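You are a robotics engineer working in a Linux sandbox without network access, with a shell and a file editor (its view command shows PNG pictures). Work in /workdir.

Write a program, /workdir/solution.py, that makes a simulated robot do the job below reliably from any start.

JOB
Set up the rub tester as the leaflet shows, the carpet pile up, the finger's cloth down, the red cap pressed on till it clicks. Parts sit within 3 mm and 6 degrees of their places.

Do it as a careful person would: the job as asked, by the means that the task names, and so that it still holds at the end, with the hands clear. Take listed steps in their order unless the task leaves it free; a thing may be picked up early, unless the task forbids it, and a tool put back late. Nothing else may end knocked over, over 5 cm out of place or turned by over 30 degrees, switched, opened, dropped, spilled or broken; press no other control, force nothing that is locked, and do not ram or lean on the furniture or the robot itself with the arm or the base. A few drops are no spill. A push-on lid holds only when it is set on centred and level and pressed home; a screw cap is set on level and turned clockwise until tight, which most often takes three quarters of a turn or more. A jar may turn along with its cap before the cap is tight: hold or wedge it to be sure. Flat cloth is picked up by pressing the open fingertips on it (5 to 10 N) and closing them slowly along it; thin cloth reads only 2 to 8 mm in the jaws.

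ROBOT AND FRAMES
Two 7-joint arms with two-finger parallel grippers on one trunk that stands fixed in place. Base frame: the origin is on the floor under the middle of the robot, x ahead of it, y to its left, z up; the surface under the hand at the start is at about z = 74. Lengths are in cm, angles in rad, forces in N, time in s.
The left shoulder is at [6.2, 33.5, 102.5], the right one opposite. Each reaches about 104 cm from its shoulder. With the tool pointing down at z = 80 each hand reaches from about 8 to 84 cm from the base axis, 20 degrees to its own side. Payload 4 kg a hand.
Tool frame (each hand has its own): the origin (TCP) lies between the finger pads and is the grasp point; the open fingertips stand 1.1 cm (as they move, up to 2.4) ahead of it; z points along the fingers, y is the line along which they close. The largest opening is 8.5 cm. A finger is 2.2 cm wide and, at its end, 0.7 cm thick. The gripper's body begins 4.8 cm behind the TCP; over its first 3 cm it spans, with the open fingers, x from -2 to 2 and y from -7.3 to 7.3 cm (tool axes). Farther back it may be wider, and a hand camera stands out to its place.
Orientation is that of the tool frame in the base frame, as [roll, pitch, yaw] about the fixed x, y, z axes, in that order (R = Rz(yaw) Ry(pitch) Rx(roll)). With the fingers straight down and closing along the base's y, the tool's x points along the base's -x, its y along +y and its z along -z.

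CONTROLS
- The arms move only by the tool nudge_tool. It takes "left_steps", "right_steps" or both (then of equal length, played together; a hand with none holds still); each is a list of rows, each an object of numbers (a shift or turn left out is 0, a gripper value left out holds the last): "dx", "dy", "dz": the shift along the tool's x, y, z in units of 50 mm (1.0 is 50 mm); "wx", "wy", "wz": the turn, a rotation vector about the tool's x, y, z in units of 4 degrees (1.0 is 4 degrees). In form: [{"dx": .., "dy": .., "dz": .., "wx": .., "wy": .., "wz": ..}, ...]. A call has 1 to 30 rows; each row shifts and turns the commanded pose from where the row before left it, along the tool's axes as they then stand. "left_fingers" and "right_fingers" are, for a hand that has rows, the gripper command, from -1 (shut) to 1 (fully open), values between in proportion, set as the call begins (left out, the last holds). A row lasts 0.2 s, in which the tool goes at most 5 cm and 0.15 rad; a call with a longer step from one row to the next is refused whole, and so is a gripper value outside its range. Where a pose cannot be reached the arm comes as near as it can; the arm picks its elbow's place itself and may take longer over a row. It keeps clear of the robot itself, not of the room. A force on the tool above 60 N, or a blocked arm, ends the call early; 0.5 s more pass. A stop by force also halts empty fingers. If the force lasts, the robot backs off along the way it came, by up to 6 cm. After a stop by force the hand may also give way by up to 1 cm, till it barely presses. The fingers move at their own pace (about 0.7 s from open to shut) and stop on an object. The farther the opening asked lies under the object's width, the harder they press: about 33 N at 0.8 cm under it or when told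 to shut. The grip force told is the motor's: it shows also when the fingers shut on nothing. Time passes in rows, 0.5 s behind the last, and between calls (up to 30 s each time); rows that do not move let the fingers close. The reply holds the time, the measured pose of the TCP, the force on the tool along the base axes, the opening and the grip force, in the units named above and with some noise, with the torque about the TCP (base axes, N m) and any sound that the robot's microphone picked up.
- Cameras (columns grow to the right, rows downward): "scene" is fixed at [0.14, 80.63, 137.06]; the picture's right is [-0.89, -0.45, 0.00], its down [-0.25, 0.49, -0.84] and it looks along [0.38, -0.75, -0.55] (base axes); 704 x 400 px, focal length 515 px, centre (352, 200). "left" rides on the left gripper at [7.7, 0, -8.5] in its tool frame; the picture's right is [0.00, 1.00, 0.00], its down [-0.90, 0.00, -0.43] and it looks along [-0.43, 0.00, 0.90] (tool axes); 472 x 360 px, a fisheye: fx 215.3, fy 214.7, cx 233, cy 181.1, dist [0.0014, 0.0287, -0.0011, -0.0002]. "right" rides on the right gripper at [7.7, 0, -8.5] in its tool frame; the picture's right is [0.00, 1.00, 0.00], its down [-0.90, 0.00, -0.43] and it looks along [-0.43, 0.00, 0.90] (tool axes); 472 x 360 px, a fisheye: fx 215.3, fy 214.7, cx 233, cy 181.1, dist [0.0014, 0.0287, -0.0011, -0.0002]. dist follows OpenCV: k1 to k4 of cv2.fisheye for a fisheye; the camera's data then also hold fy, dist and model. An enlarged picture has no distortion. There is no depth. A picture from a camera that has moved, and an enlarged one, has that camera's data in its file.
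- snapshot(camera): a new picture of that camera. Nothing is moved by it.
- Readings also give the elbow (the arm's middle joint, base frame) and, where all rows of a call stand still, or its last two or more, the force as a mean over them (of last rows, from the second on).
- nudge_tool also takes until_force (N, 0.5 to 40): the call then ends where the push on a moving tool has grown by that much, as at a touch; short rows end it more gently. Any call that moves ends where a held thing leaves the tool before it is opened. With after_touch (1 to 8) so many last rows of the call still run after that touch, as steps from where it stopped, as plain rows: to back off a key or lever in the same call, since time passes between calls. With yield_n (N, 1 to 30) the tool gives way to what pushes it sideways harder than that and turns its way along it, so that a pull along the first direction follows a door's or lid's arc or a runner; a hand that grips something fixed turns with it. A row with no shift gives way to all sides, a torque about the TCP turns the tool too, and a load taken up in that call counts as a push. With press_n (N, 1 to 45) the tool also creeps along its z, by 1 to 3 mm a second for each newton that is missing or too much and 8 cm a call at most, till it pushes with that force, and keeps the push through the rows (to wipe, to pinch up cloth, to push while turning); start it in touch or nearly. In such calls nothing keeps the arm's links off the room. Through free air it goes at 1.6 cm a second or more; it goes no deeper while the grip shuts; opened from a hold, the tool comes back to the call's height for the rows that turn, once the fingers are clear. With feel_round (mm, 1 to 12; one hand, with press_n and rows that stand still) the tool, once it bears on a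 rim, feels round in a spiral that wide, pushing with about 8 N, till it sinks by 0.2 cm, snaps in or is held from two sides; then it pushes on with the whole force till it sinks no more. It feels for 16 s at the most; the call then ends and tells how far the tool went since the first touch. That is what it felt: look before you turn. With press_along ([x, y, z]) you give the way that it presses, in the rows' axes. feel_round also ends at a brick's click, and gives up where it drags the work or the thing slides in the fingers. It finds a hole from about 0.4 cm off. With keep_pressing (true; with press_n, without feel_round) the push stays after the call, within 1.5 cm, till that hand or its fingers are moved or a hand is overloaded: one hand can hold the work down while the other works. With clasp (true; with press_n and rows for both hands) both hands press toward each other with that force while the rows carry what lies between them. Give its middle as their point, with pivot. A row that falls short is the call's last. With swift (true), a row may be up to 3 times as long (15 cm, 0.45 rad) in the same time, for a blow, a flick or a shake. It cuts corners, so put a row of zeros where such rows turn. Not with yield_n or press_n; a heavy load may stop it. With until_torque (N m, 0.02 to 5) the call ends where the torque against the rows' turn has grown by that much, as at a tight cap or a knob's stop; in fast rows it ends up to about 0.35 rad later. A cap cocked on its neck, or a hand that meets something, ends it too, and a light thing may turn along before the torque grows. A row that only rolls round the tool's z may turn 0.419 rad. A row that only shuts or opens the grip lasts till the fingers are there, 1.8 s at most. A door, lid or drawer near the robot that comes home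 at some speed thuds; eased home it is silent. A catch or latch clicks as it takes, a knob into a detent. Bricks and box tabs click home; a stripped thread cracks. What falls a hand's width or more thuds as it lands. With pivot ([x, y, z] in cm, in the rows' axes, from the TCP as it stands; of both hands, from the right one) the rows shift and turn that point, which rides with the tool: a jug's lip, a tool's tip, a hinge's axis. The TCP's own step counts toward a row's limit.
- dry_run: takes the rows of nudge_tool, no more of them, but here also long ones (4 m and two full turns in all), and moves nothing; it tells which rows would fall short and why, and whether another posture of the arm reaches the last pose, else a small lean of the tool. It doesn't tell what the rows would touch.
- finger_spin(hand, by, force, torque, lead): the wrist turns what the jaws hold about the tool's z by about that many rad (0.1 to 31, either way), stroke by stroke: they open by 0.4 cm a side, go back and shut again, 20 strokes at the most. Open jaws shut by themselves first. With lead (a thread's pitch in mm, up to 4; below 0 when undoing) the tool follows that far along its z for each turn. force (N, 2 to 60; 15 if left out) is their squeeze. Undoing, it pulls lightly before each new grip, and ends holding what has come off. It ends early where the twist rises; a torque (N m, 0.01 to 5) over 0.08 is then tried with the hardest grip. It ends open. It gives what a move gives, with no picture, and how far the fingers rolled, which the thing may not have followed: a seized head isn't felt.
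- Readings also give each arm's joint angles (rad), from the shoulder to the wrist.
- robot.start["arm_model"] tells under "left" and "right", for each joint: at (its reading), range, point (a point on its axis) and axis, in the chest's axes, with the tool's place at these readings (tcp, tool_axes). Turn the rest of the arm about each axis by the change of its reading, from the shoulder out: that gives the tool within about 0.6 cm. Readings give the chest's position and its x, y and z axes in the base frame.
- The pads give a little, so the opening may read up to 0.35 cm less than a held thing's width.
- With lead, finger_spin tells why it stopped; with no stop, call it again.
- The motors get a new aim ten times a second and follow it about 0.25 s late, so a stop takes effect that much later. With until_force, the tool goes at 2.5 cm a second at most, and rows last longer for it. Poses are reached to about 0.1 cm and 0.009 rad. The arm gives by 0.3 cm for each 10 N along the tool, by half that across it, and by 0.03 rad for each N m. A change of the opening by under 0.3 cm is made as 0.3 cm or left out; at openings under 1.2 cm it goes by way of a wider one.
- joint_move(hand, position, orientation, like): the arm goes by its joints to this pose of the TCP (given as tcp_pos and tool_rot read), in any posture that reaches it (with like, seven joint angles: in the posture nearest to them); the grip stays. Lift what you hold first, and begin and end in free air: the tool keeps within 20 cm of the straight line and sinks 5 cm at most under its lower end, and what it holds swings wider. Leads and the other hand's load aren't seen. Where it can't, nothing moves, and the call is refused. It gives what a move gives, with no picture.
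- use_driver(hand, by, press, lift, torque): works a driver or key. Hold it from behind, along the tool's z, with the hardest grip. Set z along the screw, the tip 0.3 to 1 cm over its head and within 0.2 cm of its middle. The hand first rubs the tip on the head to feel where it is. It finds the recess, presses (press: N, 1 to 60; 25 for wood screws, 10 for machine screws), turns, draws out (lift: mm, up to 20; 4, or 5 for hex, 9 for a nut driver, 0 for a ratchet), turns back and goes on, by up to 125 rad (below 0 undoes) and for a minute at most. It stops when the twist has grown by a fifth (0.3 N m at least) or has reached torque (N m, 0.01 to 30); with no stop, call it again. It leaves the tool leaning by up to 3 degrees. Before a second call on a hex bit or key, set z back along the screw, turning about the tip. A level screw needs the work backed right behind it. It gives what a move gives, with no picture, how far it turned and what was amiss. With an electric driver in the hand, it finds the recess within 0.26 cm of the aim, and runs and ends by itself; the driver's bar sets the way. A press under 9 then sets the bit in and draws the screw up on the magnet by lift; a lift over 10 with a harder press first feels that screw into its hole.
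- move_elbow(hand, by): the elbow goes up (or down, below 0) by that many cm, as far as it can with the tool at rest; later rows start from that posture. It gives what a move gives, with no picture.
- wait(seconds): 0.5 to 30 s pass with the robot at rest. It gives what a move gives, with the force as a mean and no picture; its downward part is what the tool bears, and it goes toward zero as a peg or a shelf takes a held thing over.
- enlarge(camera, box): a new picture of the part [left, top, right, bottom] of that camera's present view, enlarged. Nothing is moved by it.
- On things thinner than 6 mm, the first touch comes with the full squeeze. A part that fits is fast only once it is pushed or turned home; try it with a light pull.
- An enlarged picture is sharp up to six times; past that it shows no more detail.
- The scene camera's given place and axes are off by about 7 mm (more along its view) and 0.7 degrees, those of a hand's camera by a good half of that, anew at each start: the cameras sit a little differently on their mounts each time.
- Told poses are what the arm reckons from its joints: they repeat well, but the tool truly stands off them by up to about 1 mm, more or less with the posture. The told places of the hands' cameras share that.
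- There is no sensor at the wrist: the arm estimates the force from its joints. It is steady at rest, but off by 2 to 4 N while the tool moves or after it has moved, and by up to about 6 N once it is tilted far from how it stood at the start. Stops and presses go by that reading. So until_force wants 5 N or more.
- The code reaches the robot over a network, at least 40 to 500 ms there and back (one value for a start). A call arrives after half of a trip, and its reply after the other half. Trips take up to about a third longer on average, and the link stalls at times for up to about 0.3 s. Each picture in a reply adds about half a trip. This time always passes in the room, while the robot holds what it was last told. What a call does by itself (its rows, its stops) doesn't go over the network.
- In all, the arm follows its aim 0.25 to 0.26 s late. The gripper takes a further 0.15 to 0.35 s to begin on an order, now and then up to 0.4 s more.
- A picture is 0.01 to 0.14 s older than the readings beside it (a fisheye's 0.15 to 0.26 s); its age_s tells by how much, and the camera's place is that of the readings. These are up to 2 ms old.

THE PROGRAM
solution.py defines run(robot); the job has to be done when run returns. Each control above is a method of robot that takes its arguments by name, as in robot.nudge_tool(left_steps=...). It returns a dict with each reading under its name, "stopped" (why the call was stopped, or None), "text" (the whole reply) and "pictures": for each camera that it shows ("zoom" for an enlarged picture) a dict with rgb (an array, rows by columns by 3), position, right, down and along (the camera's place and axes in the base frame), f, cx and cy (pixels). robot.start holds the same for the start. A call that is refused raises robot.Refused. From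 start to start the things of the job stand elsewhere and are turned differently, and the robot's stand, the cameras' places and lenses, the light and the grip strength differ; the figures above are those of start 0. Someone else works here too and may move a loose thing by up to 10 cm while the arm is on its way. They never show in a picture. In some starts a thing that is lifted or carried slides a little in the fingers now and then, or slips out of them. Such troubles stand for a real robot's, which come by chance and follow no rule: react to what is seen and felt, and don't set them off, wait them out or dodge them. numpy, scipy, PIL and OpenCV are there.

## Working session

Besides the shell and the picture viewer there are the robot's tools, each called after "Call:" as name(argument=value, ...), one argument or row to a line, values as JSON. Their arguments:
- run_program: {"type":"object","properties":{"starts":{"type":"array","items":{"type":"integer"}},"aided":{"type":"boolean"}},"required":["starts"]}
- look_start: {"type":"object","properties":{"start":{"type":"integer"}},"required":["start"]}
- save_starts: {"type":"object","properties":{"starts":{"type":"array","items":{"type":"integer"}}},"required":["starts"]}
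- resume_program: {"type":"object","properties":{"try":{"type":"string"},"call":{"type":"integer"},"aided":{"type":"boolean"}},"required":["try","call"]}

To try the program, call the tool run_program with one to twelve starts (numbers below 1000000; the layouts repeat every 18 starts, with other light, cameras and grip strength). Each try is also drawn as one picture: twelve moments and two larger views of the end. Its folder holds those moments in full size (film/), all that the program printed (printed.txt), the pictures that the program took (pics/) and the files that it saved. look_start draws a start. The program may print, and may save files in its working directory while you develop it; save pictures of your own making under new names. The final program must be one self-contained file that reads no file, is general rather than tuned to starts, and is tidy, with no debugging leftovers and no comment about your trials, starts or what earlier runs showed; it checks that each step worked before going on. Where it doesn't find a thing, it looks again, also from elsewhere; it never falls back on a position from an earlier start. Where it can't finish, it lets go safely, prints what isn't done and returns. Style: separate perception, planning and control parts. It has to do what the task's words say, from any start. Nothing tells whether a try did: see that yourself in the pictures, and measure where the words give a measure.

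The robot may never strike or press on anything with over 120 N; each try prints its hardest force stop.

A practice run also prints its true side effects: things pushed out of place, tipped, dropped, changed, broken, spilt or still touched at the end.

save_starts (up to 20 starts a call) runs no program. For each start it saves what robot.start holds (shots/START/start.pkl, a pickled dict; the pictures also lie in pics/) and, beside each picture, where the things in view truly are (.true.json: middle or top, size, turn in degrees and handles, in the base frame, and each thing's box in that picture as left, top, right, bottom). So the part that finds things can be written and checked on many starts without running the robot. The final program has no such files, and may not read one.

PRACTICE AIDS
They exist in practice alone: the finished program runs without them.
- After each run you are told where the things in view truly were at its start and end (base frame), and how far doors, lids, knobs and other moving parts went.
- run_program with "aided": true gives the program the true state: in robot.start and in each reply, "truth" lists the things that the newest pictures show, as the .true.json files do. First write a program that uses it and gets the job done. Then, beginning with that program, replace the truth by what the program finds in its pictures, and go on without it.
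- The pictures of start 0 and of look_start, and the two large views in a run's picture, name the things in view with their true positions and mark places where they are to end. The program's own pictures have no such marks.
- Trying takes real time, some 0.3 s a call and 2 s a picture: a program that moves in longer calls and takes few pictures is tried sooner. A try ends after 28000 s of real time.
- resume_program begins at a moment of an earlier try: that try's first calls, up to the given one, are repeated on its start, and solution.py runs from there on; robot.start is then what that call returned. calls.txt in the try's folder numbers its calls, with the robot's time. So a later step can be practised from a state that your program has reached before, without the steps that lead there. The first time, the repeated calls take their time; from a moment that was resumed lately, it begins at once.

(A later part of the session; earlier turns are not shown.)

```bash
cd /workdir && ls -la . src dev && cat src/a_geometry.py src/b_models.py
```

```text
.:
total 56
drwxr-xr-x  8 agent agent  4096 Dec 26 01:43 .
drwxr-xr-x 22 root  root   4096 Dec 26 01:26 ..
drwxr-xr-x  2 agent agent  4096 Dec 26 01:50 dev
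drwxr-xr-x  2 agent agent  4096 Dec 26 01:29 pics
drwxr-xr-x 24 agent agent  4096 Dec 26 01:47 runs
drwxr-xr-x 20 agent agent  4096 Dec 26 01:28 shots
-rw-r--r--  1 agent agent 21724 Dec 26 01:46 solution.py
drwxr-xr-x  2 agent agent  4096 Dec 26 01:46 src
drwxr-xr-x  3 agent agent  4096 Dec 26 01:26 start0

dev:
total 48
drwxr-xr-x 2 agent agent 4096 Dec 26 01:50 .
drwxr-xr-x 8 agent agent 4096 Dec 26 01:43 ..
-rw-r--r-- 1 agent agent 2727 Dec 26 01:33 base.py
-rw-r--r-- 1 agent agent 1234 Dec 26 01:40 colours.py
-rw-r--r-- 1 agent agent 2775 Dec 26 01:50 lib.py
-rw-r--r-- 1 agent agent  493 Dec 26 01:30 mont.py
-rw-r--r-- 1 agent agent 1132 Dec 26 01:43 t1.py
-rw-r--r-- 1 agent agent 3187 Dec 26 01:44 t2.py
-rw-r--r-- 1 agent agent 1520 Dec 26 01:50 t3.py
-rw-r--r-- 1 agent agent 1698 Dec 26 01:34 tri.py
-rw-r--r-- 1 agent agent 1833 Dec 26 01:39 viz.py
-rw-r--r-- 1 agent agent  791 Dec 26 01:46 wrap.py

src:
total 44
drwxr-xr-x 2 agent agent  4096 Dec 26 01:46 .
drwxr-xr-x 8 agent agent  4096 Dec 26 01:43 ..
-rw-r--r-- 1 agent agent  7376 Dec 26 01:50 a_geometry.py
-rw-r--r-- 1 agent agent  3463 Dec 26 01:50 b_models.py
-rw-r--r-- 1 agent agent 16547 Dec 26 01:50 c_perception.py
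-rw-r--r-- 1 agent agent  3963 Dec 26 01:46 e_control.py
"""Sets up the rub tester: carpet, frame, crank block, arm, cap, finger, weight.

Lengths are in cm, angles in rad, and poses are 4 x 4 matrices. The file has five
parts: geometry, models, perception, planning and control.
"""
import itertools
from dataclasses import dataclass
from functools import cached_property, lru_cache

import cv2
import numpy as np
from scipy.spatial.transform import Rotation

# ======================================================================================
# Geometry
# ======================================================================================

X, Y, Z = np.eye(3)


def pose(place=(0, 0, 0), turn=(0, 0, 0)):
    """The pose at a place, turned by a rotation vector."""
    out = np.eye(4)
    out[:3, :3] = Rotation.from_rotvec(turn).as_matrix()
    out[:3, 3] = place
    return out


def inverse(frame):
    return np.linalg.inv(frame)


def apply(frame, points):
    return np.asarray(points) @ frame[:3, :3].T + frame[:3, 3]


def shifted(frame, by):
    return pose(by) @ frame


def turn_of(frame):
    return Rotation.from_matrix(frame[:3, :3]).as_rotvec()


def yaw_of(frame):
    return np.arctan2(frame[1, 0], frame[0, 0])


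def unit(vectors):
    return vectors / (np.linalg.norm(vectors, axis=-1, keepdims=True) + 1e-12)


def span(low, high, step):
    """The middles of equal pieces, each about a step long."""
    count = max(1, round((high - low) / step))
    return low + (np.arange(count) + 0.5) * (high - low) / count


def around(count):
    angles = span(0, 2 * np.pi, 2 * np.pi / count)
    return np.stack([np.cos(angles), np.sin(angles), np.zeros(count)], axis=1)


class Shape:
    """Convex solids, with samples of the edges that a camera can see on them.

    A solid is an array of planes (normal, offset). An edge sample is a point, a tangent,
    the normals of the two faces that meet there, and the radius by which they are
    rounded. A mark (a hole's rim, a painted patch) has only one face.
    """

    def __init__(self, step=0.25, round=False):
        self.step, self.round = step, round
        self.solids = []
        self.edges = np.zeros((0, 4, 3))
        self.radii = np.zeros(0)

    def _add(self, points, tangent, face, other, radius):
        rows = np.stack(np.broadcast_arrays(points, tangent, face, other), axis=1)
        self.edges = np.concatenate([self.edges, rows])
        self.radii = np.concatenate([self.radii, np.full(len(rows), radius)])
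        return self

    def _ring(self, radius):
        return around(max(12, int(2 * np.pi * radius / self.step)))

    def box(self, xs, ys, zs, rounding=0.0, frame=np.eye(4)):
        ends = np.sort([xs, ys, zs], axis=1).astype(float)
        inner, axes = ends + [rounding, -rounding], frame[:3, :3].T
        normals = np.concatenate([-axes, axes])
        offsets = np.r_[-ends[:, 0], ends[:, 1]] + normals @ frame[:3, 3]
        self.solids.append(np.c_[normals, offsets])
        for along, a, b in ((0, 1, 2), (1, 2, 0), (2, 0, 1)):
            for i, j in itertools.product((0, 1), (0, 1)):
                points = (span(*inner[along], self.step)[:, None] * axes[along]
                          + inner[a, i] * axes[a] + inner[b, j] * axes[b] + frame[:3, 3])
                self._add(points, axes[along], (2 * i - 1) * axes[a], (2 * j - 1) * axes[b],
                          rounding)
        return self

    def cylinder(self, x, radius, zs, rounding=0.0, rims=(0, 1)):
        normals = np.concatenate([around(16), [-Z, Z]])
        self.solids.append(np.c_[normals, np.r_[radius + normals[:16, 0] * x, -zs[0], zs[1]]])
        axis = x * X + span(zs[0] + rounding, zs[1] - rounding, self.step)[:, None] * Z
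        for i, j in itertools.product((-1, 1), (-1, 1)):
            self._add(axis, Z, i * X, j * Y, radius)
        out = self._ring(radius)
        for end in rims:
            face = (2 * end - 1) * Z
            points = x * X + zs[end] * Z + (radius - rounding) * out - rounding * face
            self._add(points, np.cross(Z, out), face, out, rounding)
        return self

    def pin(self, x, radius, zs, tip, taper):
        """An upright pin that narrows over its last stretch to a flat tip."""
        self.cylinder(x, radius, (zs[0], zs[1] - taper), rims=())
        self.solids[-1][-1, 3] = zs[1]
        return self.circle(x, tip, zs[1])

    def circle(self, x, radius, z, face=Z):
        out = self._ring(radius)
        return self._add(x * X + z * Z + radius * out, np.cross(Z, out), face, 0 * Z, 0.0)

    def line(self, start, end, face=Z):
        start, way = np.array(start, float), np.subtract(end, start)
        length = np.linalg.norm(way)
        points = start + span(0, length, self.step)[:, None] * unit(way)
        return self._add(points, unit(way), face, 0 * Z, 0.0)

    def rectangle(self, xs, half, z, face=Z):
        corners = [(xs[0], -half, z), (xs[1], -half, z), (xs[1], half, z), (xs[0], half, z)]
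        for start, end in zip(corners, corners[1:] + corners[:1]):
            self.line(start, end, face)
        return self

    def outline(self, eyes, every=1):
        """Where each edge sample shows from each eye, its tangent, and whether it does."""
        points, tangents, faces, others = self.edges[::every].transpose(1, 0, 2)
        sight = eyes[..., None, :] - points
        front, other_front = (sight * faces).sum(-1) > 0, (sight * others).sum(-1) > 0
        side = unit(np.cross(tangents, sight))
        side *= np.sign((side * (faces + others)).sum(-1, keepdims=True))
        return points + side * self.radii[::every, None], tangents, front != other_front

    def skin(self):
        """Points on the surface, along all edges."""
        points, _, faces, others = self.edges.transpose(1, 0, 2)
        return points + unit(faces + others) * self.radii[:, None]

    def corners(self):
        """The corners of the box around the shape."""
        skin = self.skin()
        return np.array(list(itertools.product(*zip(skin.min(axis=0), skin.max(axis=0)))))


@dataclass
class Body:
    """A shape at a pose."""
    shape: Shape
    frame: np.ndarray

    def hides(self, points, eye, margin):
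        """Which points this body, grown by a margin, hides from the eye."""
        back = inverse(self.frame)
        points, eye = apply(back, points), apply(back, eye)
        hidden = np.zeros(len(points), bool)
        for planes in self.shape.solids:
            height = points @ planes[:, :3].T - planes[:, 3] - margin
            rise = (eye - points) @ planes[:, :3].T + 1e-12
            crossing = -height / rise
            enter = np.where(rise < 0, crossing, 0).max(axis=1, initial=0)
            leave = np.where(rise > 0, crossing, 1).min(axis=1, initial=1)
            hidden |= enter < leave
        return hidden

    def distance(self, points):
        """A lower bound of each point's distance from the body; negative inside it."""
        points = apply(inverse(self.frame), points)
        return np.min([(points @ planes[:, :3].T - planes[:, 3]).max(axis=1)
                       for planes in self.shape.solids], axis=0)

    def skin(self):
        return apply(self.frame, self.shape.skin())

    def middle(self):
        return apply(self.frame, self.shape.corners().mean(axis=0))

    def gap(self, other):
        return min(self.distance(other.skin()).min(), other.distance(self.skin()).min())


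# ======================================================================================
# Models: the tester, its parts and the gripper
# ======================================================================================
# The tester's frame lies on the bench under the spindle, with x toward the carpet's bed.
# A part's frame lies in the middle of its underside, with x along its length.

BED_X, BED_Z = 20.5, 3.0


def tester_shape():
    shape = Shape(step=0.4)
    shape.box((-5, 30), (-5.5, 5.5), (0, BED_Z), rounding=0.3)
    shape.box((-5, 5), (-5.5, 5.5), (BED_Z - 0.6, 5), rounding=0.3)
    shape.step = 0.2
    shape.circle(0, 2.3, 5.02)
    shape.pin(0, 0.5, (5, 6.4), tip=0.35, taper=0.3)
    shape.pin(1.6, 0.3, (5, 6.2), tip=0.2, taper=0.3)
    shape.cylinder(9, 0.9, (BED_Z, 6.6), 0.05, (1,)).pin(9, 0.4, (6.6, 8.8), tip=0.25, taper=0.4)
    for end in (-1, 1):
        shape.pin(BED_X + end * 7.5, 0.3, (BED_Z, 5.8), tip=0.15, taper=0.4)
        shape.line((BED_X - 4.4, end * 2.5, BED_Z), (BED_X + 4.4, end * 2.5, BED_Z))
        fence = (BED_Z, BED_Z + 0.5)
        shape.box(BED_X + end * np.array([6.6, 7.0]), (-2.6, 2.6), fence, rounding=0.13)
        for side in (-1, 1):
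            shape.box(BED_X + end * np.array([4.5, 7.0]), (side * 2.6, side * 3.0), fence,
                      rounding=0.13)
    return shape


def plate(length, width, height, holes=(), window=None):
    shape = Shape().box((-length / 2, length / 2), (-width / 2, width / 2), (0, height))
    for z, face in ((0, -Z), (height, Z)):
        for x, radius in holes:
            shape.circle(x, radius, z, face)
        if window:
            shape.rectangle(*window, z, face)
    return shape


TESTER = tester_shape()
SHAPES = dict(
    carpet=plate(13.0, 5.0, 1.0),
    frame=plate(16.8, 5.8, 0.9, [(-7.5, 0.38), (7.5, 0.38)], ((-5.6, 5.6), 1.6)),
    block=plate(6.0, 2.8, 1.6, [(0.4, 0.58), (2.0, 0.38)]).pin(-2.0, 0.4, (1.6, 4.2), 0.25, 0.4),
    arm=plate(23.4, 3.0, 1.0, [(-10.3, 0.48), (9.9, 0.88)], ((0.3, 5.9), 0.48)),
    cap=Shape(0.15, round=True).cylinder(0, 1.2, (0, 2.5), rounding=0.2),
    finger=Shape(0.15, round=True).cylinder(0, 0.8, (0, 5.2), rims=(0,)).circle(0, 0.8, 5.2).pin(0, 0.4, (5.2, 7.6), 0.25, 0.4),
    weight=Shape(round=True).cylinder(0, 2.3, (0, 2.2)).circle(0, 0.58, 2.2).circle(0, 0.58, 0, -Z))


def fingertip(opening):
    """How far the fingertips stand ahead of the TCP; they swing on links."""
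    return np.sqrt(5.74 ** 2 - (opening / 2 - 0.544) ** 2) - 3.28


@lru_cache(maxsize=None)
def gripper_shape(opening):
    """The gripper and its camera in the tool frame, without the camera's lens."""
    shape, half, tip = Shape(step=0.4), opening / 2, fingertip(opening)
    for side in (-1, 1):
        shape.box((-1.1, 1.1), (side * half, side * (half + 0.8)), (tip - 3.8, tip))
        shape.box((-1.1, 1.1), (side * half, side * (half + 1.5)), (tip - 3.8, tip - 1.2))
        shape.box((-1.4, 1.4), (side * half, side * (half + 2.4)), (tip - 5.0, tip - 3.5))
        for start, end, wide in (((half + 2.55, tip - 5.1), (6.2, -7.5), 1.4),
                                 ((half + 0.8, tip - 4.2), (1.3, -7.7), 2.0)):
            way = np.subtract(end, start) * [side, 1]
            link = pose((0, side * start[0], start[1]), np.arctan2(way[1], way[0]) * X)
            shape.box((-wide, wide), (-0.6, np.hypot(*way) + 0.6), (-0.65, 0.65), frame=link)
    return shape.box((-3.8, 3.8), (-4.3, 4.3), (-16, -6.3))
```

```bash
cd /workdir && cat src/c_perception.py
```

```text
# ======================================================================================
# Perception
# ======================================================================================

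# Tests on log(red / green), log(blue / green) and log(green), each less the bench's own.
COLOURS = dict(
    tester=lambda red, blue, light: (red < -0.2) & (blue > 0) & (blue < 0.4),
    carpet=lambda red, blue, light: (red > -0.05) & (blue > 0.3) & (light < -0.4),
    frame=lambda red, blue, light: (abs(red) < 0.16) & (blue > 0.08) & (light > -0.7),
    block=lambda red, blue, light: (abs(red) < 0.2) & (abs(blue) < 0.3) & (light < -0.75),
    arm=lambda red, blue, light: blue < -0.5,
    cap=lambda red, blue, light: red > 0.45,
    finger=lambda red, blue, light: (abs(red) < 0.16) & (blue > 0.08) & (light > -0.7),
    weight=lambda red, blue, light: (red < -0.15) & (blue > 0.42))


class Lens:
    """Maps points in a camera's frame to pixels."""

    def __init__(self, data):
        self.focal = np.array([data["f"], data.get("fy", data["f"])])
        self.centre = np.array([data["cx"], data["cy"]])
        self.fisheye = data["dist"] if data.get("model") == "fisheye" else None
        self.size = np.array(data["rgb"].shape[1::-1])

    def pixels(self, points):
        flat, depth = points[..., :2], points[..., 2:]
        if self.fisheye is None:
            return self.centre + self.focal * flat / np.maximum(depth, 1e-3)
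        reach = np.linalg.norm(flat, axis=-1, keepdims=True) + 1e-9
        angle = np.arctan2(reach, depth)
        bent = angle * np.polyval(np.r_[self.fisheye[::-1], 1], angle ** 2)
        return self.centre + self.focal * flat * bent / reach

    def holds(self, pixels):
        inside = ((pixels > 4) & (pixels < self.size - 4)).all(axis=-1)
        if self.fisheye is not None:
            inside &= np.linalg.norm(pixels - self.centre, axis=-1) < 0.47 * self.size[0]
        return inside


class Camera:
    """A hand's camera: its wide lens, its mount on the tool, and how it sees the bench."""

    def __init__(self, data, tool):
        axes = np.stack([data["right"], data["down"], data["along"]], axis=1)
        self.mount = inverse(tool) @ pose(data["position"], Rotation.from_matrix(axes).as_rotvec())
        self.lens = Lens(data)
        self.bench_tint = None

    def boxes(self, tool, points, longest=210):
        """The boxes of the wide view that have to be enlarged to show these points."""
        pixels = self.lens.pixels(apply(inverse(tool @ self.mount), points))
        pixels = np.clip(pixels, 0, self.lens.size)
        low, high = pixels.min(axis=0), pixels.max(axis=0)
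        counts = np.ceil((high - low + 1) / longest)
        half = max(40, ((high - low) / counts).max() / 2 + 8)
        middles = itertools.product(*(span(a, b + 1, (b + 1 - a) / n)
                                      for a, b, n in zip(low, high, counts)))
        middles = [np.clip(middle, half, self.lens.size - half) for middle in middles]
        return [[int(edge) for edge in np.r_[middle - half, middle + half]] for middle in middles]


def sample(image, pixels):
    """The image's values at pixels, which have at least two leading dimensions."""
    grid = (pixels - 0.5).astype(np.float32).reshape(len(pixels), -1, 2)
    values = cv2.remap(image, grid, None, cv2.INTER_LINEAR, borderMode=cv2.BORDER_REPLICATE)
    return values.reshape(pixels.shape[:-1] + image.shape[2:])


class Picture:
    """A picture from a hand's camera, with the tool's pose and opening when it was taken."""

    def __init__(self, data, camera, tool, opening):
        self.camera, self.tool, self.lens = camera, tool, Lens(data)
        self.gripper = Body(gripper_shape(opening), tool)
        self.levels = cv2.GaussianBlur(data["rgb"].astype(np.float32) + 15, (0, 0), 0.8)

    @property
    def frame(self):
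        return self.tool @ self.camera.mount

    def pixels(self, points):
        return self.lens.pixels(apply(inverse(self.frame), points))

    def shows(self, points, others=()):
        """Which points lie in the picture, behind neither the gripper nor other bodies."""
        seen = self.lens.holds(self.pixels(points))
        for body in (self.gripper, *others):
            seen[seen] = ~body.hides(points[seen], self.frame[:3, 3], margin=0.08)
        return seen

    def scale_at(self, point):
        """Pixels to the cm at a point."""
        return self.lens.focal[0] / np.linalg.norm(point - self.frame[:3, 3])

    @cached_property
    def tints(self):
        red, green, blue = np.log(cv2.GaussianBlur(self.levels, (0, 0), 1.0) - 9).transpose(2, 0, 1)
        return np.dstack([red - green, blue - green, green])

    @cached_property
    def colours(self):
        """The tints less the bench's, whose brightness is taken from this picture."""
        colours = self.tints - self.camera.bench_tint
        bench = (np.abs(colours) < [0.04, 0.06, 0.6]).all(axis=-1)
        if bench.mean() > 0.1:
            colours[..., 2] -= np.median(colours[..., 2][bench])
        return colours

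    def coloured(self, name, points):
        """Which points show in the colour of the named thing."""
        if not len(points):
            return np.zeros(0, bool)
        return COLOURS[name](*sample(self.colours, self.pixels(points)[:, None])[:, 0].T)

    @cached_property
    def edge_field(self):
        """Edges as vectors at twice the angle of their normal, of a length up to 1."""
        levels = cv2.GaussianBlur(self.levels, (0, 0), 0.8)
        mean = levels.mean(axis=2, keepdims=True)
        dx, dy = (cv2.Sobel(levels, -1, *order) / (8 * mean) for order in ((1, 0), (0, 1)))
        doubled = np.dstack([(dx * dx - dy * dy).sum(axis=2), (2 * dx * dy).sum(axis=2)])
        return doubled / (np.linalg.norm(doubled, axis=2, keepdims=True) + 0.04 ** 2)


# ---- fitting a shape's edges to pictures ----------------------------------------------

@dataclass
class Matches:
    """Edge samples of a shape, and the picture's edges that were found beside them."""
    picture: Picture
    points: np.ndarray
    normals: np.ndarray
    found: np.ndarray
    strength: np.ndarray

    def misses(self, mount, frame):
        """How many pixels each sample lies off its edge, with the shape at this pose."""
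        points = apply(inverse(self.picture.tool @ mount) @ frame, self.points)
        return ((self.picture.lens.pixels(points) - self.found) * self.normals).sum(axis=1)


def match_edges(picture, mount, body, others, reach):
    """Looks across each visible edge of the body for the best step in colour."""
    eye = (picture.tool @ mount)[:3, 3]
    points, tangents, keep = body.shape.outline(apply(inverse(body.frame), eye))
    world = apply(body.frame, points[keep])
    keep[keep] = picture.shows(world, others) & ~body.hides(world, eye, margin=-0.06)
    points, tangents = points[keep], tangents[keep]
    seen_as = inverse(picture.tool @ mount) @ body.frame
    pixels = picture.lens.pixels(apply(seen_as, points))
    if not len(points):
        return Matches(picture, points, pixels, pixels, np.zeros(0))
    along = unit(picture.lens.pixels(apply(seen_as, points + 0.02 * tangents)) - pixels)
    normals = along[:, ::-1] * [-1, 1]
    offsets = np.arange(-reach - 1, reach + 1.25, 0.5)
    grid = (pixels[:, None, None] + offsets[:, None, None] * normals[:, None, None]
            + np.linspace(-3, 3, 5)[:, None] * along[:, None, None])
    profile = sample(picture.levels, grid).mean(axis=2)
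    step = np.linalg.norm(profile[:, 2:] - profile[:, :-2], axis=-1)
    before, middle, after, offsets = step[:, :-2], step[:, 1:-1], step[:, 2:], offsets[2:-2]
    peaks = np.where((middle >= before) & (middle > after), middle, 0)
    best = np.argmax(np.sqrt(peaks) * np.exp(-(offsets / reach) ** 2), axis=1)
    each = np.arange(len(best))
    before, middle, after, peak = (a[each, best] for a in (before, middle, after, peaks))
    fine = np.clip(0.25 * (after - before) / (2 * middle - before - after + 1e-9), -0.5, 0.5)
    found = pixels + (offsets[best] + fine)[:, None] * normals
    contrast = peak / profile[each, best + 2].mean(axis=1)
    return Matches(picture, points, normals, found, np.clip((contrast - 0.015) / 0.04, 0, 1))


def fit(shape, pictures, frames, spread, others=(), reach=8):
    """Fits parameters so that the shape's edges fall on those in the pictures.

    frames(parameters) gives the camera's mount and the shape's pose. The parameters start
    at 0 and are expected within their spread. Returns the two frames, and the share of the
    visible edges that the pictures bear out.
    """
    spread = np.asarray(spread, float)
    values, identity = np.zeros(len(spread)), np.eye(len(spread))

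    def misses(trial):
        both = frames(trial * spread)
        return np.concatenate([m.misses(*both) for m in matches])

    for window in np.maximum(3, np.round(reach * 0.7 ** np.arange(6))):
        mount, frame = frames(values * spread)
        matches = [match_edges(p, mount, Body(shape, frame), others, window) for p in pictures]
        strength = np.concatenate([m.strength for m in matches])
        if len(strength) < 15:
            return mount, frame, 0.0
        miss = misses(values)
        slopes = np.stack([(misses(values + 1e-3 * e) - miss) / 1e-3 if s else 0 * miss
                           for e, s in zip(identity, spread)], axis=1)
        change = np.zeros(len(values))
        for scale in window * np.array([1.0, 0.7, 0.5, 0.4, 0.4]):
            weights = 0.3 * strength / (1 + ((miss + slopes @ change) / scale) ** 2) ** 2
            change = -np.linalg.solve((slopes.T * weights) @ slopes + identity,
                                      (slopes.T * weights) @ miss + values)
        values = values + change
    return *frames(values * spread), float(np.mean(strength * (np.abs(misses(values)) < 2)))


def moved(frame, change, pivot):
    """The frame, shifted and turned by six numbers in the axes of the pivot."""
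    return pivot @ pose(change[:3], change[3:]) @ inverse(pivot) @ frame


def refine(body, pictures, spread, others=(), pivot=None, reach=8):
    """The body at the nearby pose that fits the pictures best, and the support for it."""
    mount = pictures[0].camera.mount
    pivot = pose(body.middle()) if pivot is None else pivot
    _, frame, support = fit(body.shape, pictures, lambda v: (mount, moved(body.frame, v, pivot)),
                            spread, others, reach)
    return Body(body.shape, frame), support


def score_poses(shape, frames, pictures, slack):
    """How well the shape's edges, at each of many poses, lie within slack of the pictures'."""
    total, count = np.zeros(len(frames)), np.zeros(len(frames))
    turns, places = frames[:, :3, :3], frames[:, None, :3, 3]
    typical = Body(shape, frames[len(frames) // 2])
    for picture in pictures:
        if not picture.lens.holds(picture.pixels(typical.skin())).any():
            continue
        blur = max(1.0, 0.6 * slack * picture.scale_at(typical.middle()))
        edges = cv2.GaussianBlur(picture.edge_field, (0, 0), blur) * max(1.0, blur / 1.5)
        eyes = ((picture.frame[:3, 3] - places) @ turns)[:, 0]
        points, tangents, shows = shape.outline(eyes, every=1 + len(shape.radii) // 200)
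        points = points @ turns.transpose(0, 2, 1) + places
        pixels = picture.pixels(points)
        along = picture.pixels(points + 0.02 * tangents @ turns.transpose(0, 2, 1)) - pixels
        u, v = unit(along).transpose(2, 0, 1)
        there = sample(edges, pixels)
        agreement = np.clip(there[..., 0] * (v * v - u * u) - there[..., 1] * 2 * u * v, -0.3, 1)
        shows &= picture.lens.holds(pixels)
        total += (agreement * shows).sum(axis=1)
        count += shows.sum(axis=1)
    return total / (count + 0.3 * count.max() + 1)


def lattice(frame, pivot, *ranges):
    """The frame at all combinations of three shifts and three turns about the pivot."""
    changes = np.array(list(itertools.product(*ranges)), float)
    steps = np.tile(np.eye(4), (len(changes), 1, 1))
    steps[:, :3, :3] = Rotation.from_rotvec(changes[:, 3:]).as_matrix()
    steps[:, :3, 3] = changes[:, :3]
    return pivot @ steps @ inverse(pivot) @ frame


def within(limit, step):
    count = int(np.ceil(limit / step))
    return step * np.arange(-count, count + 1)


def best_poses(shape, frames, pictures, slack, count):
    """The few best of many poses, each unlike those before it."""
    scores = score_poses(shape, frames, pictures, slack)
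    probes = frames[:, :3] @ np.c_[shape.corners(), np.ones(8)].T
    best = []
    while len(best) < count and scores.max() > 0.05:
        index = np.argmax(scores)
        best.append(Body(shape, frames[index]))
        scores[np.abs(probes - probes[index]).max(axis=(1, 2)) < 2.2 * slack] = 0
    return best


def colour_share(name, body, pictures, others=()):
    """The share of the body's faces, in so far as they show, that has the right colour."""
    points, _, faces, sides = body.shape.edges[::3].transpose(1, 0, 2)
    rims = np.linalg.norm(sides, axis=1) > 0
    points = apply(body.frame, (points - 0.25 * (faces + sides))[rims])
    hits = np.concatenate([p.coloured(name, points[p.shows(points, others)]) for p in pictures])
    return float(hits.sum() / (len(hits) + 1))


# ---- finding things on the bench ------------------------------------------------------

def bench_grid(xs, ys, z, step):
    grid = np.meshgrid(span(*xs, step), span(*ys, step), [z], indexing="ij")
    return np.stack(grid, axis=-1)[:, :, 0]


def learn_bench_tint(pictures, points):
    tints = [sample(p.tints, p.pixels(points[p.shows(points)])[:, None])[:, 0]
             for p in pictures if p.shows(points).any()]
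    pictures[0].camera.bench_tint = np.median(np.concatenate(tints), axis=0)


def blobs(name, pictures, grid, others=()):
    """The patches of a thing's colour on a level grid: middle, sides and yaw of each."""
    points = grid.reshape(-1, 3)
    votes, views = np.zeros(len(points)), np.zeros(len(points))
    for picture in pictures:
        seen = np.flatnonzero(picture.lens.holds(picture.pixels(points)))
        hit = np.concatenate([picture.coloured(name, points[part])
                              for part in np.array_split(seen, 1 + len(seen) // 30000)])
        votes[seen[hit][picture.shows(points[seen[hit]], others)]] += 1
    mask = cv2.morphologyEx((votes > 0).reshape(grid.shape[:2]).astype(np.uint8),
                            cv2.MORPH_CLOSE, np.ones((3, 3)))
    count, labels = cv2.connectedComponents(mask)
    for label in range(1, count):
        cells = grid[labels == label]
        if len(cells) >= 6:
            middle, sides, angle = cv2.minAreaRect(cells[:, :2].astype(np.float32))
            yaw = np.radians(angle) + (np.pi / 2 if sides[1] > sides[0] else 0)
            yield np.array(middle), np.sort(sides)[::-1], yaw


def candidates(shape, rest, blob, z):
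    """Poses on the bench, in a given rest, at which the shape might make this blob."""
    middle, sides, yaw = blob
    length, width, height = np.ptp(apply(rest, shape.corners()), axis=0)
    if not (0.4 * length < sides[0] < length + height + 4 and sides[1] < width + height + 4):
        return None
    step = 0.25 + length / 60
    along, across = np.abs(sides - [length, width]) / 2 + 0.6
    if shape.round and abs(rest[2, 2]) > 0.9:
        turns = [0]
    elif length > 10:
        turns = np.r_[within(0.08, 0.03), np.pi + within(0.08, 0.03)]
    else:
        turns = span(0, 2 * np.pi, 0.15)
    pivot = pose((*middle, z), yaw * Z)
    return lattice(pivot @ rest, pivot, within(along, step), within(across, step), [0], [0], [0],
                   turns)


def find(name, shape, rests, pictures, grid, z, others=()):
    """The likeliest pose of a thing that rests on the bench, and the support for it."""
    guesses = []
    for blob in blobs(name, pictures, grid, others):
        for rest in rests:
            frames = candidates(shape, rest, blob, z)
            if frames is not None:
                guesses += best_poses(shape, frames, pictures, 0.35, 3)
    best = None, 0.0
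    if guesses:
        scores = [score_poses(shape, guess.frame[None], pictures, 0.35)[0] for guess in guesses]
        for index in np.argsort(scores)[::-1][:5]:
            body, support = refine(guesses[index], pictures, (0.5, 0.5, 0.1, 0, 0, 0.1), others)
            if support > best[1] and colour_share(name, body, pictures, others) > 0.15:
                best = body, support
    return best
```

```bash
cd /workdir && cat src/e_control.py dev/lib.py dev/wrap.py dev/t3.py dev/mont.py
```

```text
# ======================================================================================
# Control
# ======================================================================================

DOWN = pose(turn=np.pi * Y)
FULL_OPENING = 8.5


def hovering(place, yaw):
    """The tool pointing down at a place; at a yaw of 0 its camera is toward the robot."""
    return pose(place, yaw * Z) @ DOWN


class Hand:
    """One arm with its gripper and camera."""

    def __init__(self, robot, side):
        self.robot, self.side = robot, side
        model = robot.start["arm_model"][side]
        self.shoulder = np.add(robot.start["chest position"], model["point"][1])
        self._read(robot.start)
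        self.wide = Picture(robot.start["pictures"][side], self.tool, self.opening)
        self.mount = inverse(self.tool) @ camera_pose(robot.start["pictures"][side])

    def _read(self, reply):
        turn = Rotation.from_euler("xyz", reply[f"{self.side}_tool_rot"]).as_rotvec()
        self.tool = pose(reply[f"{self.side}_tcp_pos"], turn)
        self.opening = reply[f"{self.side}_opening"]
        self.force = np.array(reply[f"{self.side}_wrist_force"])
        self.resting = False
        return reply

    def bearing(self, tool):
        return np.arctan2(*(tool[:2, 3] - self.shoulder[:2])[::-1])

    def winding(self, tool):
        """The tool's yaw against the arm's bearing, which the last joint has to make up."""
        twist = Rotation.from_matrix((tool @ DOWN)[:3, :3]).as_quat()
        return (2 * np.arctan2(twist[2], twist[3]) - self.bearing(tool) - 0.2) % (2 * np.pi)

    def rows(self, start, goal, step):
        """Rows along a straight line, turning the way that the wrist's range allows."""
        spin = (self.winding(goal) + self.bearing(goal)
                - self.winding(start) - self.bearing(start))
        lean = turn_of(inverse(start) @ pose(turn=-spin * Z) @ goal)
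        way = goal[:3, 3] - start[:3, 3]
        count = int(1 + max(np.linalg.norm(way) / step, (abs(spin) + np.linalg.norm(lean)) / 0.13))
        rows, last = [], start
        for share in np.arange(1, count + 1) / count:
            here = pose(turn=share * spin * Z) @ start @ pose(turn=share * lean)
            here[:3, 3] = start[:3, 3] + share * way
            change, last = inverse(last) @ here, here
            values = np.r_[change[:3, 3] / 5, np.degrees(turn_of(change)) / 4]
            rows.append(dict(zip(("dx", "dy", "dz", "wx", "wy", "wz"), map(float, values))))
        return rows

    def play(self, rows, opening=None, **options):
        """Runs rows until they end or are stopped, and returns the last reply."""
        if opening is not None:
            options[f"{self.side}_fingers"] = float(np.clip(2 * opening / FULL_OPENING - 1, -1, 1))
        for first in range(0, len(rows), 30):
            options[f"{self.side}_steps"] = rows[first:first + 30]
            reply = self._read(self.robot.nudge_tool(**options))
            if reply["stopped"]:
                break
        return reply

    def move(self, *goals, step=3.5, **options):
        rows = [row for start, goal in zip((self.tool,) + goals, goals)
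                for row in self.rows(start, goal, step)]
        return self.play(rows, **options)

    def rest(self):
        """Waits until the tool stands still."""
        for _ in range(4):
            if self.resting:
                break
            before = self.tool
            self._read(self.robot.wait(seconds=0.5))
            self.resting = np.linalg.norm(self.tool[:3, 3] - before[:3, 3]) < 0.04

    def snapshot(self):
        self.rest()
        return Picture(self.robot.snapshot(camera=self.side)["pictures"][self.side],
                       self.tool, self.opening)

    def enlarge(self, box):
        self.rest()
        reply = self.robot.enlarge(camera=self.side, box=[int(edge) for edge in box])
        return Picture(reply["pictures"]["zoom"], self.tool, self.opening)

import glob, pickle, json, sys, os
from PIL import Image
for f in sorted(glob.glob('/workdir/src/*.py')):
    exec(compile(open(f).read(), f, 'exec'))
def tool_of(r, hand):
    T = np.eye(4); T[:3,:3] = Rotation.from_euler('xyz', r[hand+'_tool_rot']).as_matrix(); T[:3,3] = r[hand+'_tcp_pos']; return T
def cam_of(c):
    T = np.eye(4); A = np.stack([c['right'],c['down'],c['along']],1); T[:3,:3] = Rotation.from_matrix(A).as_matrix(); T[:3,3] = c['position']; return T
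def overlay(pic, mount, bodies, others=(), scale=2, reach=3):
    im = np.clip(255*(np.maximum(pic.levels-15,0)/255.)**0.7,0,255).astype(np.uint8)
    im = cv2.resize(im, None, fx=scale, fy=scale, interpolation=cv2.INTER_CUBIC)
    for b in bodies:
        m = match_edges(pic, mount, b, [o for o in list(others)+list(bodies) if o is not b], reach)
        if not len(m.points): continue
        seen = inverse(pic.tool@mount)@b.frame
        px = pic.lens.pixels(apply(seen, m.points)); ms = m.misses(mount, b.frame)
        for p, s, e in zip(px, m.strength, ms):
            col = (0,255,0) if s > .5 and abs(e) < 2 else (255,0,255) if s > .5 else (0,160,255)
            cv2.circle(im, tuple(np.round((p*scale-.5)*16).astype(int)), 18, col, -1, cv2.LINE_AA, 4)
    return im
def sheet(ims, cols, path):
    w = max(i.shape[1] for i in ims); h = max(i.shape[0] for i in ims)
    M = np.zeros((h*((len(ims)+cols-1)//cols), w*cols, 3), np.uint8)
    for i, im in enumerate(ims): M[i//cols*h:i//cols*h+im.shape[0], i%cols*w:i%cols*w+im.shape[1]] = im
    Image.fromarray(M).save(path)
def load_log(d):
    log = pickle.load(open(d+'/log.pkl', 'rb'))
    fs = sorted(glob.glob(d+'/pics/*.png'))
    first = {f.split('_')[-1][:-4]: f for f in fs if os.path.basename(f).startswith('000')}
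    rest = iter([f for f in fs if not os.path.basename(f).startswith('000')])
    for n, k, r in log:
        for c, p in r['pictures'].items():
            p['file'] = first[c] if n == 'start' else next(rest)
            p['rgb'] = np.array(Image.open(p['file']).convert('RGB'))
    return log
def pictures_of(log, hand='left'):
    out = []; camera = Camera(log[0][2]['pictures'][hand], tool_of(log[0][2], hand))
    for n, k, r in log:
        if hand+'_tcp_pos' in r: last = r
        if n in ('enlarge', 'snapshot') and k['camera'] == hand:
            c = list(r['pictures'].values())[0]
            p = Picture(c, camera, tool_of(last, hand), last[hand+'_opening']); p.file = c['file']; out.append(p)
    return out
def truth(i):
    T = {}
    for c in ('scene', 'left', 'right'):
        for t in json.load(open(f'/workdir/shots/{i%18}/pics/000_{c}.true.json'))['things']:
            for n in SHAPES:
                if n in t['name']: T[n] = pose(t['centre'][:2]+[74.0], np.radians(t['yaw'])*Z)
    return T

import pickle as _pickle, time as _time
class _Log:
    def __init__(s, robot):
        s.robot = robot; s.start = robot.start; s.Refused = robot.Refused; s.log = [('start', {}, s.slim(robot.start))]
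    @staticmethod
    def slim(r):
        r = dict(r); r['pictures'] = {c: {k: v for k, v in p.items() if k != 'rgb'} for c, p in r['pictures'].items()}; return r
    def __getattr__(s, n):
        f = getattr(s.robot, n)
        def g(**k):
            try: r = f(**k)
            except s.Refused as e:
                s.log.append((n, k, {'refused': str(e), 'pictures': {}})); raise
            s.log.append((n, k, s.slim(r))); return r
        return g
_run = run
def run(robot):
    robot = _Log(robot)
    try: _run(robot)
    finally: _pickle.dump(robot.log, open('log.pkl', 'wb'))
exec(open('/workdir/dev/lib.py').read())
import time
for i in map(int,sys.argv[1:]):
    d=glob.glob(f'runs/00[67]_start{i}')[0]
    pics=[p for p in pictures_of(load_log(d)) if p.lens.fisheye is None]
    t=time.time()
    learn_bench_tint(pics,bench_grid((36,48),(-10,40),74,1).reshape(-1,3))
    rest=pose(-TESTER.corners().mean(0)*[1,1,0])
    T,s=find('tester',TESTER,[rest],pics,bench_grid((40,80),(-15,45),77,0.5),74)
    M0=pics[0].camera.mount
    M,F,s2=fit(TESTER,pics,lambda v:(M0@pose(v[:3],v[3:6]),moved(T.frame,np.r_[v[6:8],0,0,0,v[8]],pose(T.middle()))),[.3]*3+[.006]*3+[1,1,.03])
    pics[0].camera.mount=M; T=Body(TESTER,F)
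    print(i,'tester',np.round(F[:2,3],1),round(np.degrees(yaw_of(F)),1),round(s,2),round(s2,2),np.round((inverse(M0)@M)[:3,3],2),np.round(turn_of(inverse(M0)@M),3),round(time.time()-t,1),end=' | ')
    tr=truth(i); others=[T]
    for n in ('carpet','arm','cap','weight','block','frame','finger'):
        h=SHAPES[n].corners()[:,2].max(); h={'block':1.6,'finger':5.2}.get(n,h)
        b,s=find(n,SHAPES[n],[np.eye(4)],pics,bench_grid((F[0,3]-33,F[0,3]+7),(-25,60),74+h,0.25),74,others)
        if b is None: print(n,'NONE',end='; '); continue
        others.append(b)
        e=np.linalg.norm(b.frame[:2,3]-tr[n][:2,3]); y=np.degrees(yaw_of(inverse(tr[n])@b.frame))
        y=0 if SHAPES[n].round else (y+90)%180-90 if n in('carpet','frame') else y
        print(f'{n[:3]} {e:.1f} {y:.0f} {s:.2f}'+(' BAD' if e>1 or abs(y)>5 else ''),end='; ')
    print(round(time.time()-t,1))
import sys
from PIL import Image, ImageDraw
out, cols, rot = sys.argv[1], int(sys.argv[2]), int(sys.argv[3])
fs = sys.argv[4:]
ims = [Image.open(f).convert('RGB').rotate(rot) for f in fs]
w = max(i.width for i in ims); h = max(i.height for i in ims)
M = Image.new('RGB', (w*cols, h*((len(ims)+cols-1)//cols)))
for i, (im, f) in enumerate(zip(ims, fs)):
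    ImageDraw.Draw(im).text((3, 3), '/'.join(f.split('/')[-3::2]), fill=(255, 255, 0))
    M.paste(im, (i % cols*w, i//cols*h))
M.save(out)
```

View /workdir/start0/pics/000_scene.png

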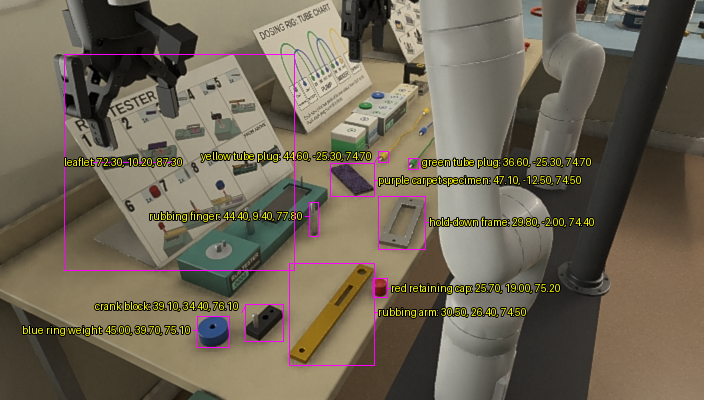

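View /workdir/start0/pics/000_left.png

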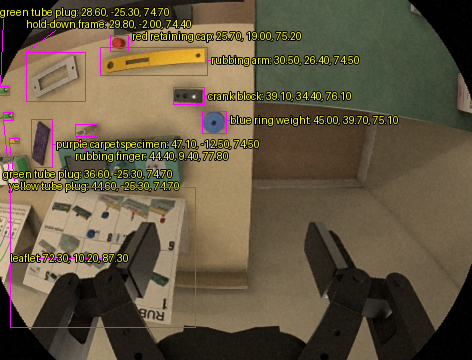

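```bash
cd /workdir && ls runs && ls runs/001*/pics runs/002*/pics runs/003*/pics runs/004*/pics runs/005*/pics | head -120; ls pics; cat shots/0/pics/000_scene.true.json | head -80
```

```text
002_start0
003_start0
004_start0
005_start0
006_start0
006_start1
006_start10
006_start11
006_start2
006_start3
006_start4
006_start5
006_start6
006_start7
006_start8
006_start9
007_start12
007_start13
007_start14
007_start15
007_start16
007_start17
runs/002_start0/pics:
000_left.json
000_left.png
000_right.json
000_right.png
000_scene.json
000_scene.png
004_left.json
004_left.png
005_zoom.json
005_zoom.png
006_zoom.json
006_zoom.png
007_zoom.json
007_zoom.png
008_zoom.json
008_zoom.png
010_zoom.json
010_zoom.png
011_zoom.json
011_zoom.png
012_zoom.json
012_zoom.png
013_zoom.json
013_zoom.png
014_zoom.json
014_zoom.png

runs/003_start0/pics:
000_left.json
000_left.png
000_right.json
000_right.png
000_scene.json
000_scene.png
004_left.json
004_left.png
005_zoom.json
005_zoom.png
006_zoom.json
006_zoom.png
007_zoom.json
007_zoom.png
008_zoom.json
008_zoom.png
009_zoom.json
009_zoom.png
010_zoom.json
010_zoom.png
011_zoom.json
011_zoom.png
012_zoom.json
012_zoom.png
013_zoom.json
013_zoom.png
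014_zoom.json
014_zoom.png
017_left.json
017_left.png
018_zoom.json
018_zoom.png
021_left.json
021_left.png
022_zoom.json
022_zoom.png
025_left.json
025_left.png
026_zoom.json
026_zoom.png
028_left.json
028_left.png
029_zoom.json
029_zoom.png
031_left.json
031_left.png

runs/004_start0/pics:
000_left.json
000_left.png
000_right.json
000_right.png
000_scene.json
000_scene.png
005_left.json
005_left.png
006_zoom.json
006_zoom.png
009_left.json
009_left.png
010_zoom.json
010_zoom.png
013_left.json
013_left.png
014_zoom.json
014_zoom.png
018_left.json
018_left.png
019_zoom.json
019_zoom.png
023_left.json
023_left.png
024_zoom.json
024_zoom.png
025_zoom.json
025_zoom.png
028_left.json
028_left.png
029_zoom.json
029_zoom.png
033_left.json
033_left.png
034_zoom.json
034_zoom.png
035_zoom.json
035_zoom.png
039_left.json
039_left.png
040_zoom.json
040_zoom.png
041_zoom.json
a.png
b.png
m_left_0.png
m_left_1.png
m_right_0.png
m_right_1.png
m_scene_0.png
m_scene_1.png
{"time_s": 0.0, "things": [{"name": "purple carpet specimen", "centre": [47.1, -12.5, 74.5], "size": [13.0, 5.0, 1.0], "yaw": 145.0, "tilt": 0, "foot_top_z": [74.0, 75.0], "box": [330, 163, 374, 196]}, {"name": "hold-down frame", "centre": [29.8, -2.0, 74.4], "size": [16.8, 5.8, 0.9], "yaw": -82.0, "tilt": 0, "foot_top_z": [74.0, 74.9], "box": [378, 196, 425, 249]}, {"name": "crank block", "centre": [39.1, 34.4, 76.1], "size": [6.0, 2.8, 4.2], "yaw": -95.0, "tilt": 0, "foot_top_z": [74.0, 78.2], "box": [245, 304, 283, 341]}, {"name": "rubbing arm", "centre": [30.5, 26.4, 74.5], "size": [23.4, 3.0, 1.0], "yaw": -91.0, "tilt": 0, "foot_top_z": [74.0, 75.0], "box": [289, 263, 374, 365]}, {"name": "rubbing finger", "centre": [44.4, 9.4, 77.8], "size": [1.6, 1.6, 7.6], "yaw": -80.0, "tilt": 0, "foot_top_z": [74.0, 81.6], "box":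 [309, 202, 318, 236]}, {"name": "blue ring weight", "centre": [45.0, 39.7, 75.1], "size": [4.6, 4.4, 2.2], "yaw": -85.0, "tilt": 0, "foot_top_z": [74.0, 76.2], "box": [197, 316, 229, 347]}, {"name": "red retaining cap", "centre": [25.7, 19.0, 75.2], "size": [2.4, 2.4, 2.5], "yaw": 162.0, "tilt": 0, "foot_top_z": [74.0, 76.5], "box": [373, 278, 387, 297]}, {"name": "green tube plug", "centre": [36.6, -25.3, 74.7], "size": [1.5, 1.5, 4.8], "yaw": 179.0, "tilt": 90, "foot_top_z": [73.9, 75.6], "box": [408, 158, 418, 169]}, {"name": "yellow tube plug", "centre": [44.6, -25.3, 74.7], "size": [1.5, 1.5, 4.8], "yaw": 179.0, "tilt": 90, "foot_top_z": [73.9, 75.6], "box": [378, 151, 388, 162]}, {"name": "green tube plug", "centre": [28.6, -25.3, 74.7], "size": [1.5, 1.5, 4.8], "yaw": 179.0, "tilt": 90, "foot_top_z": [73.9, 75.6]}, {"name": "leaflet", "centre": [72.3, 10.2, 87.3], "size": [42.0, 19.3, 26.5], "yaw": -94.0, "tilt": 0, "foot_top_z": [74.0, 100.5], "box": [64, 54, 294, 270]}]}ls: cannot access 'runs/001*/pics': No such file or directory
```

```bash
cd /workdir && python3 dev/mont.py pics/a.png 3 0 runs/003_start0/pics/00[5-9]_zoom.png runs/003_start0/pics/01[0-4]_zoom.png
```

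```text
(no output)
```

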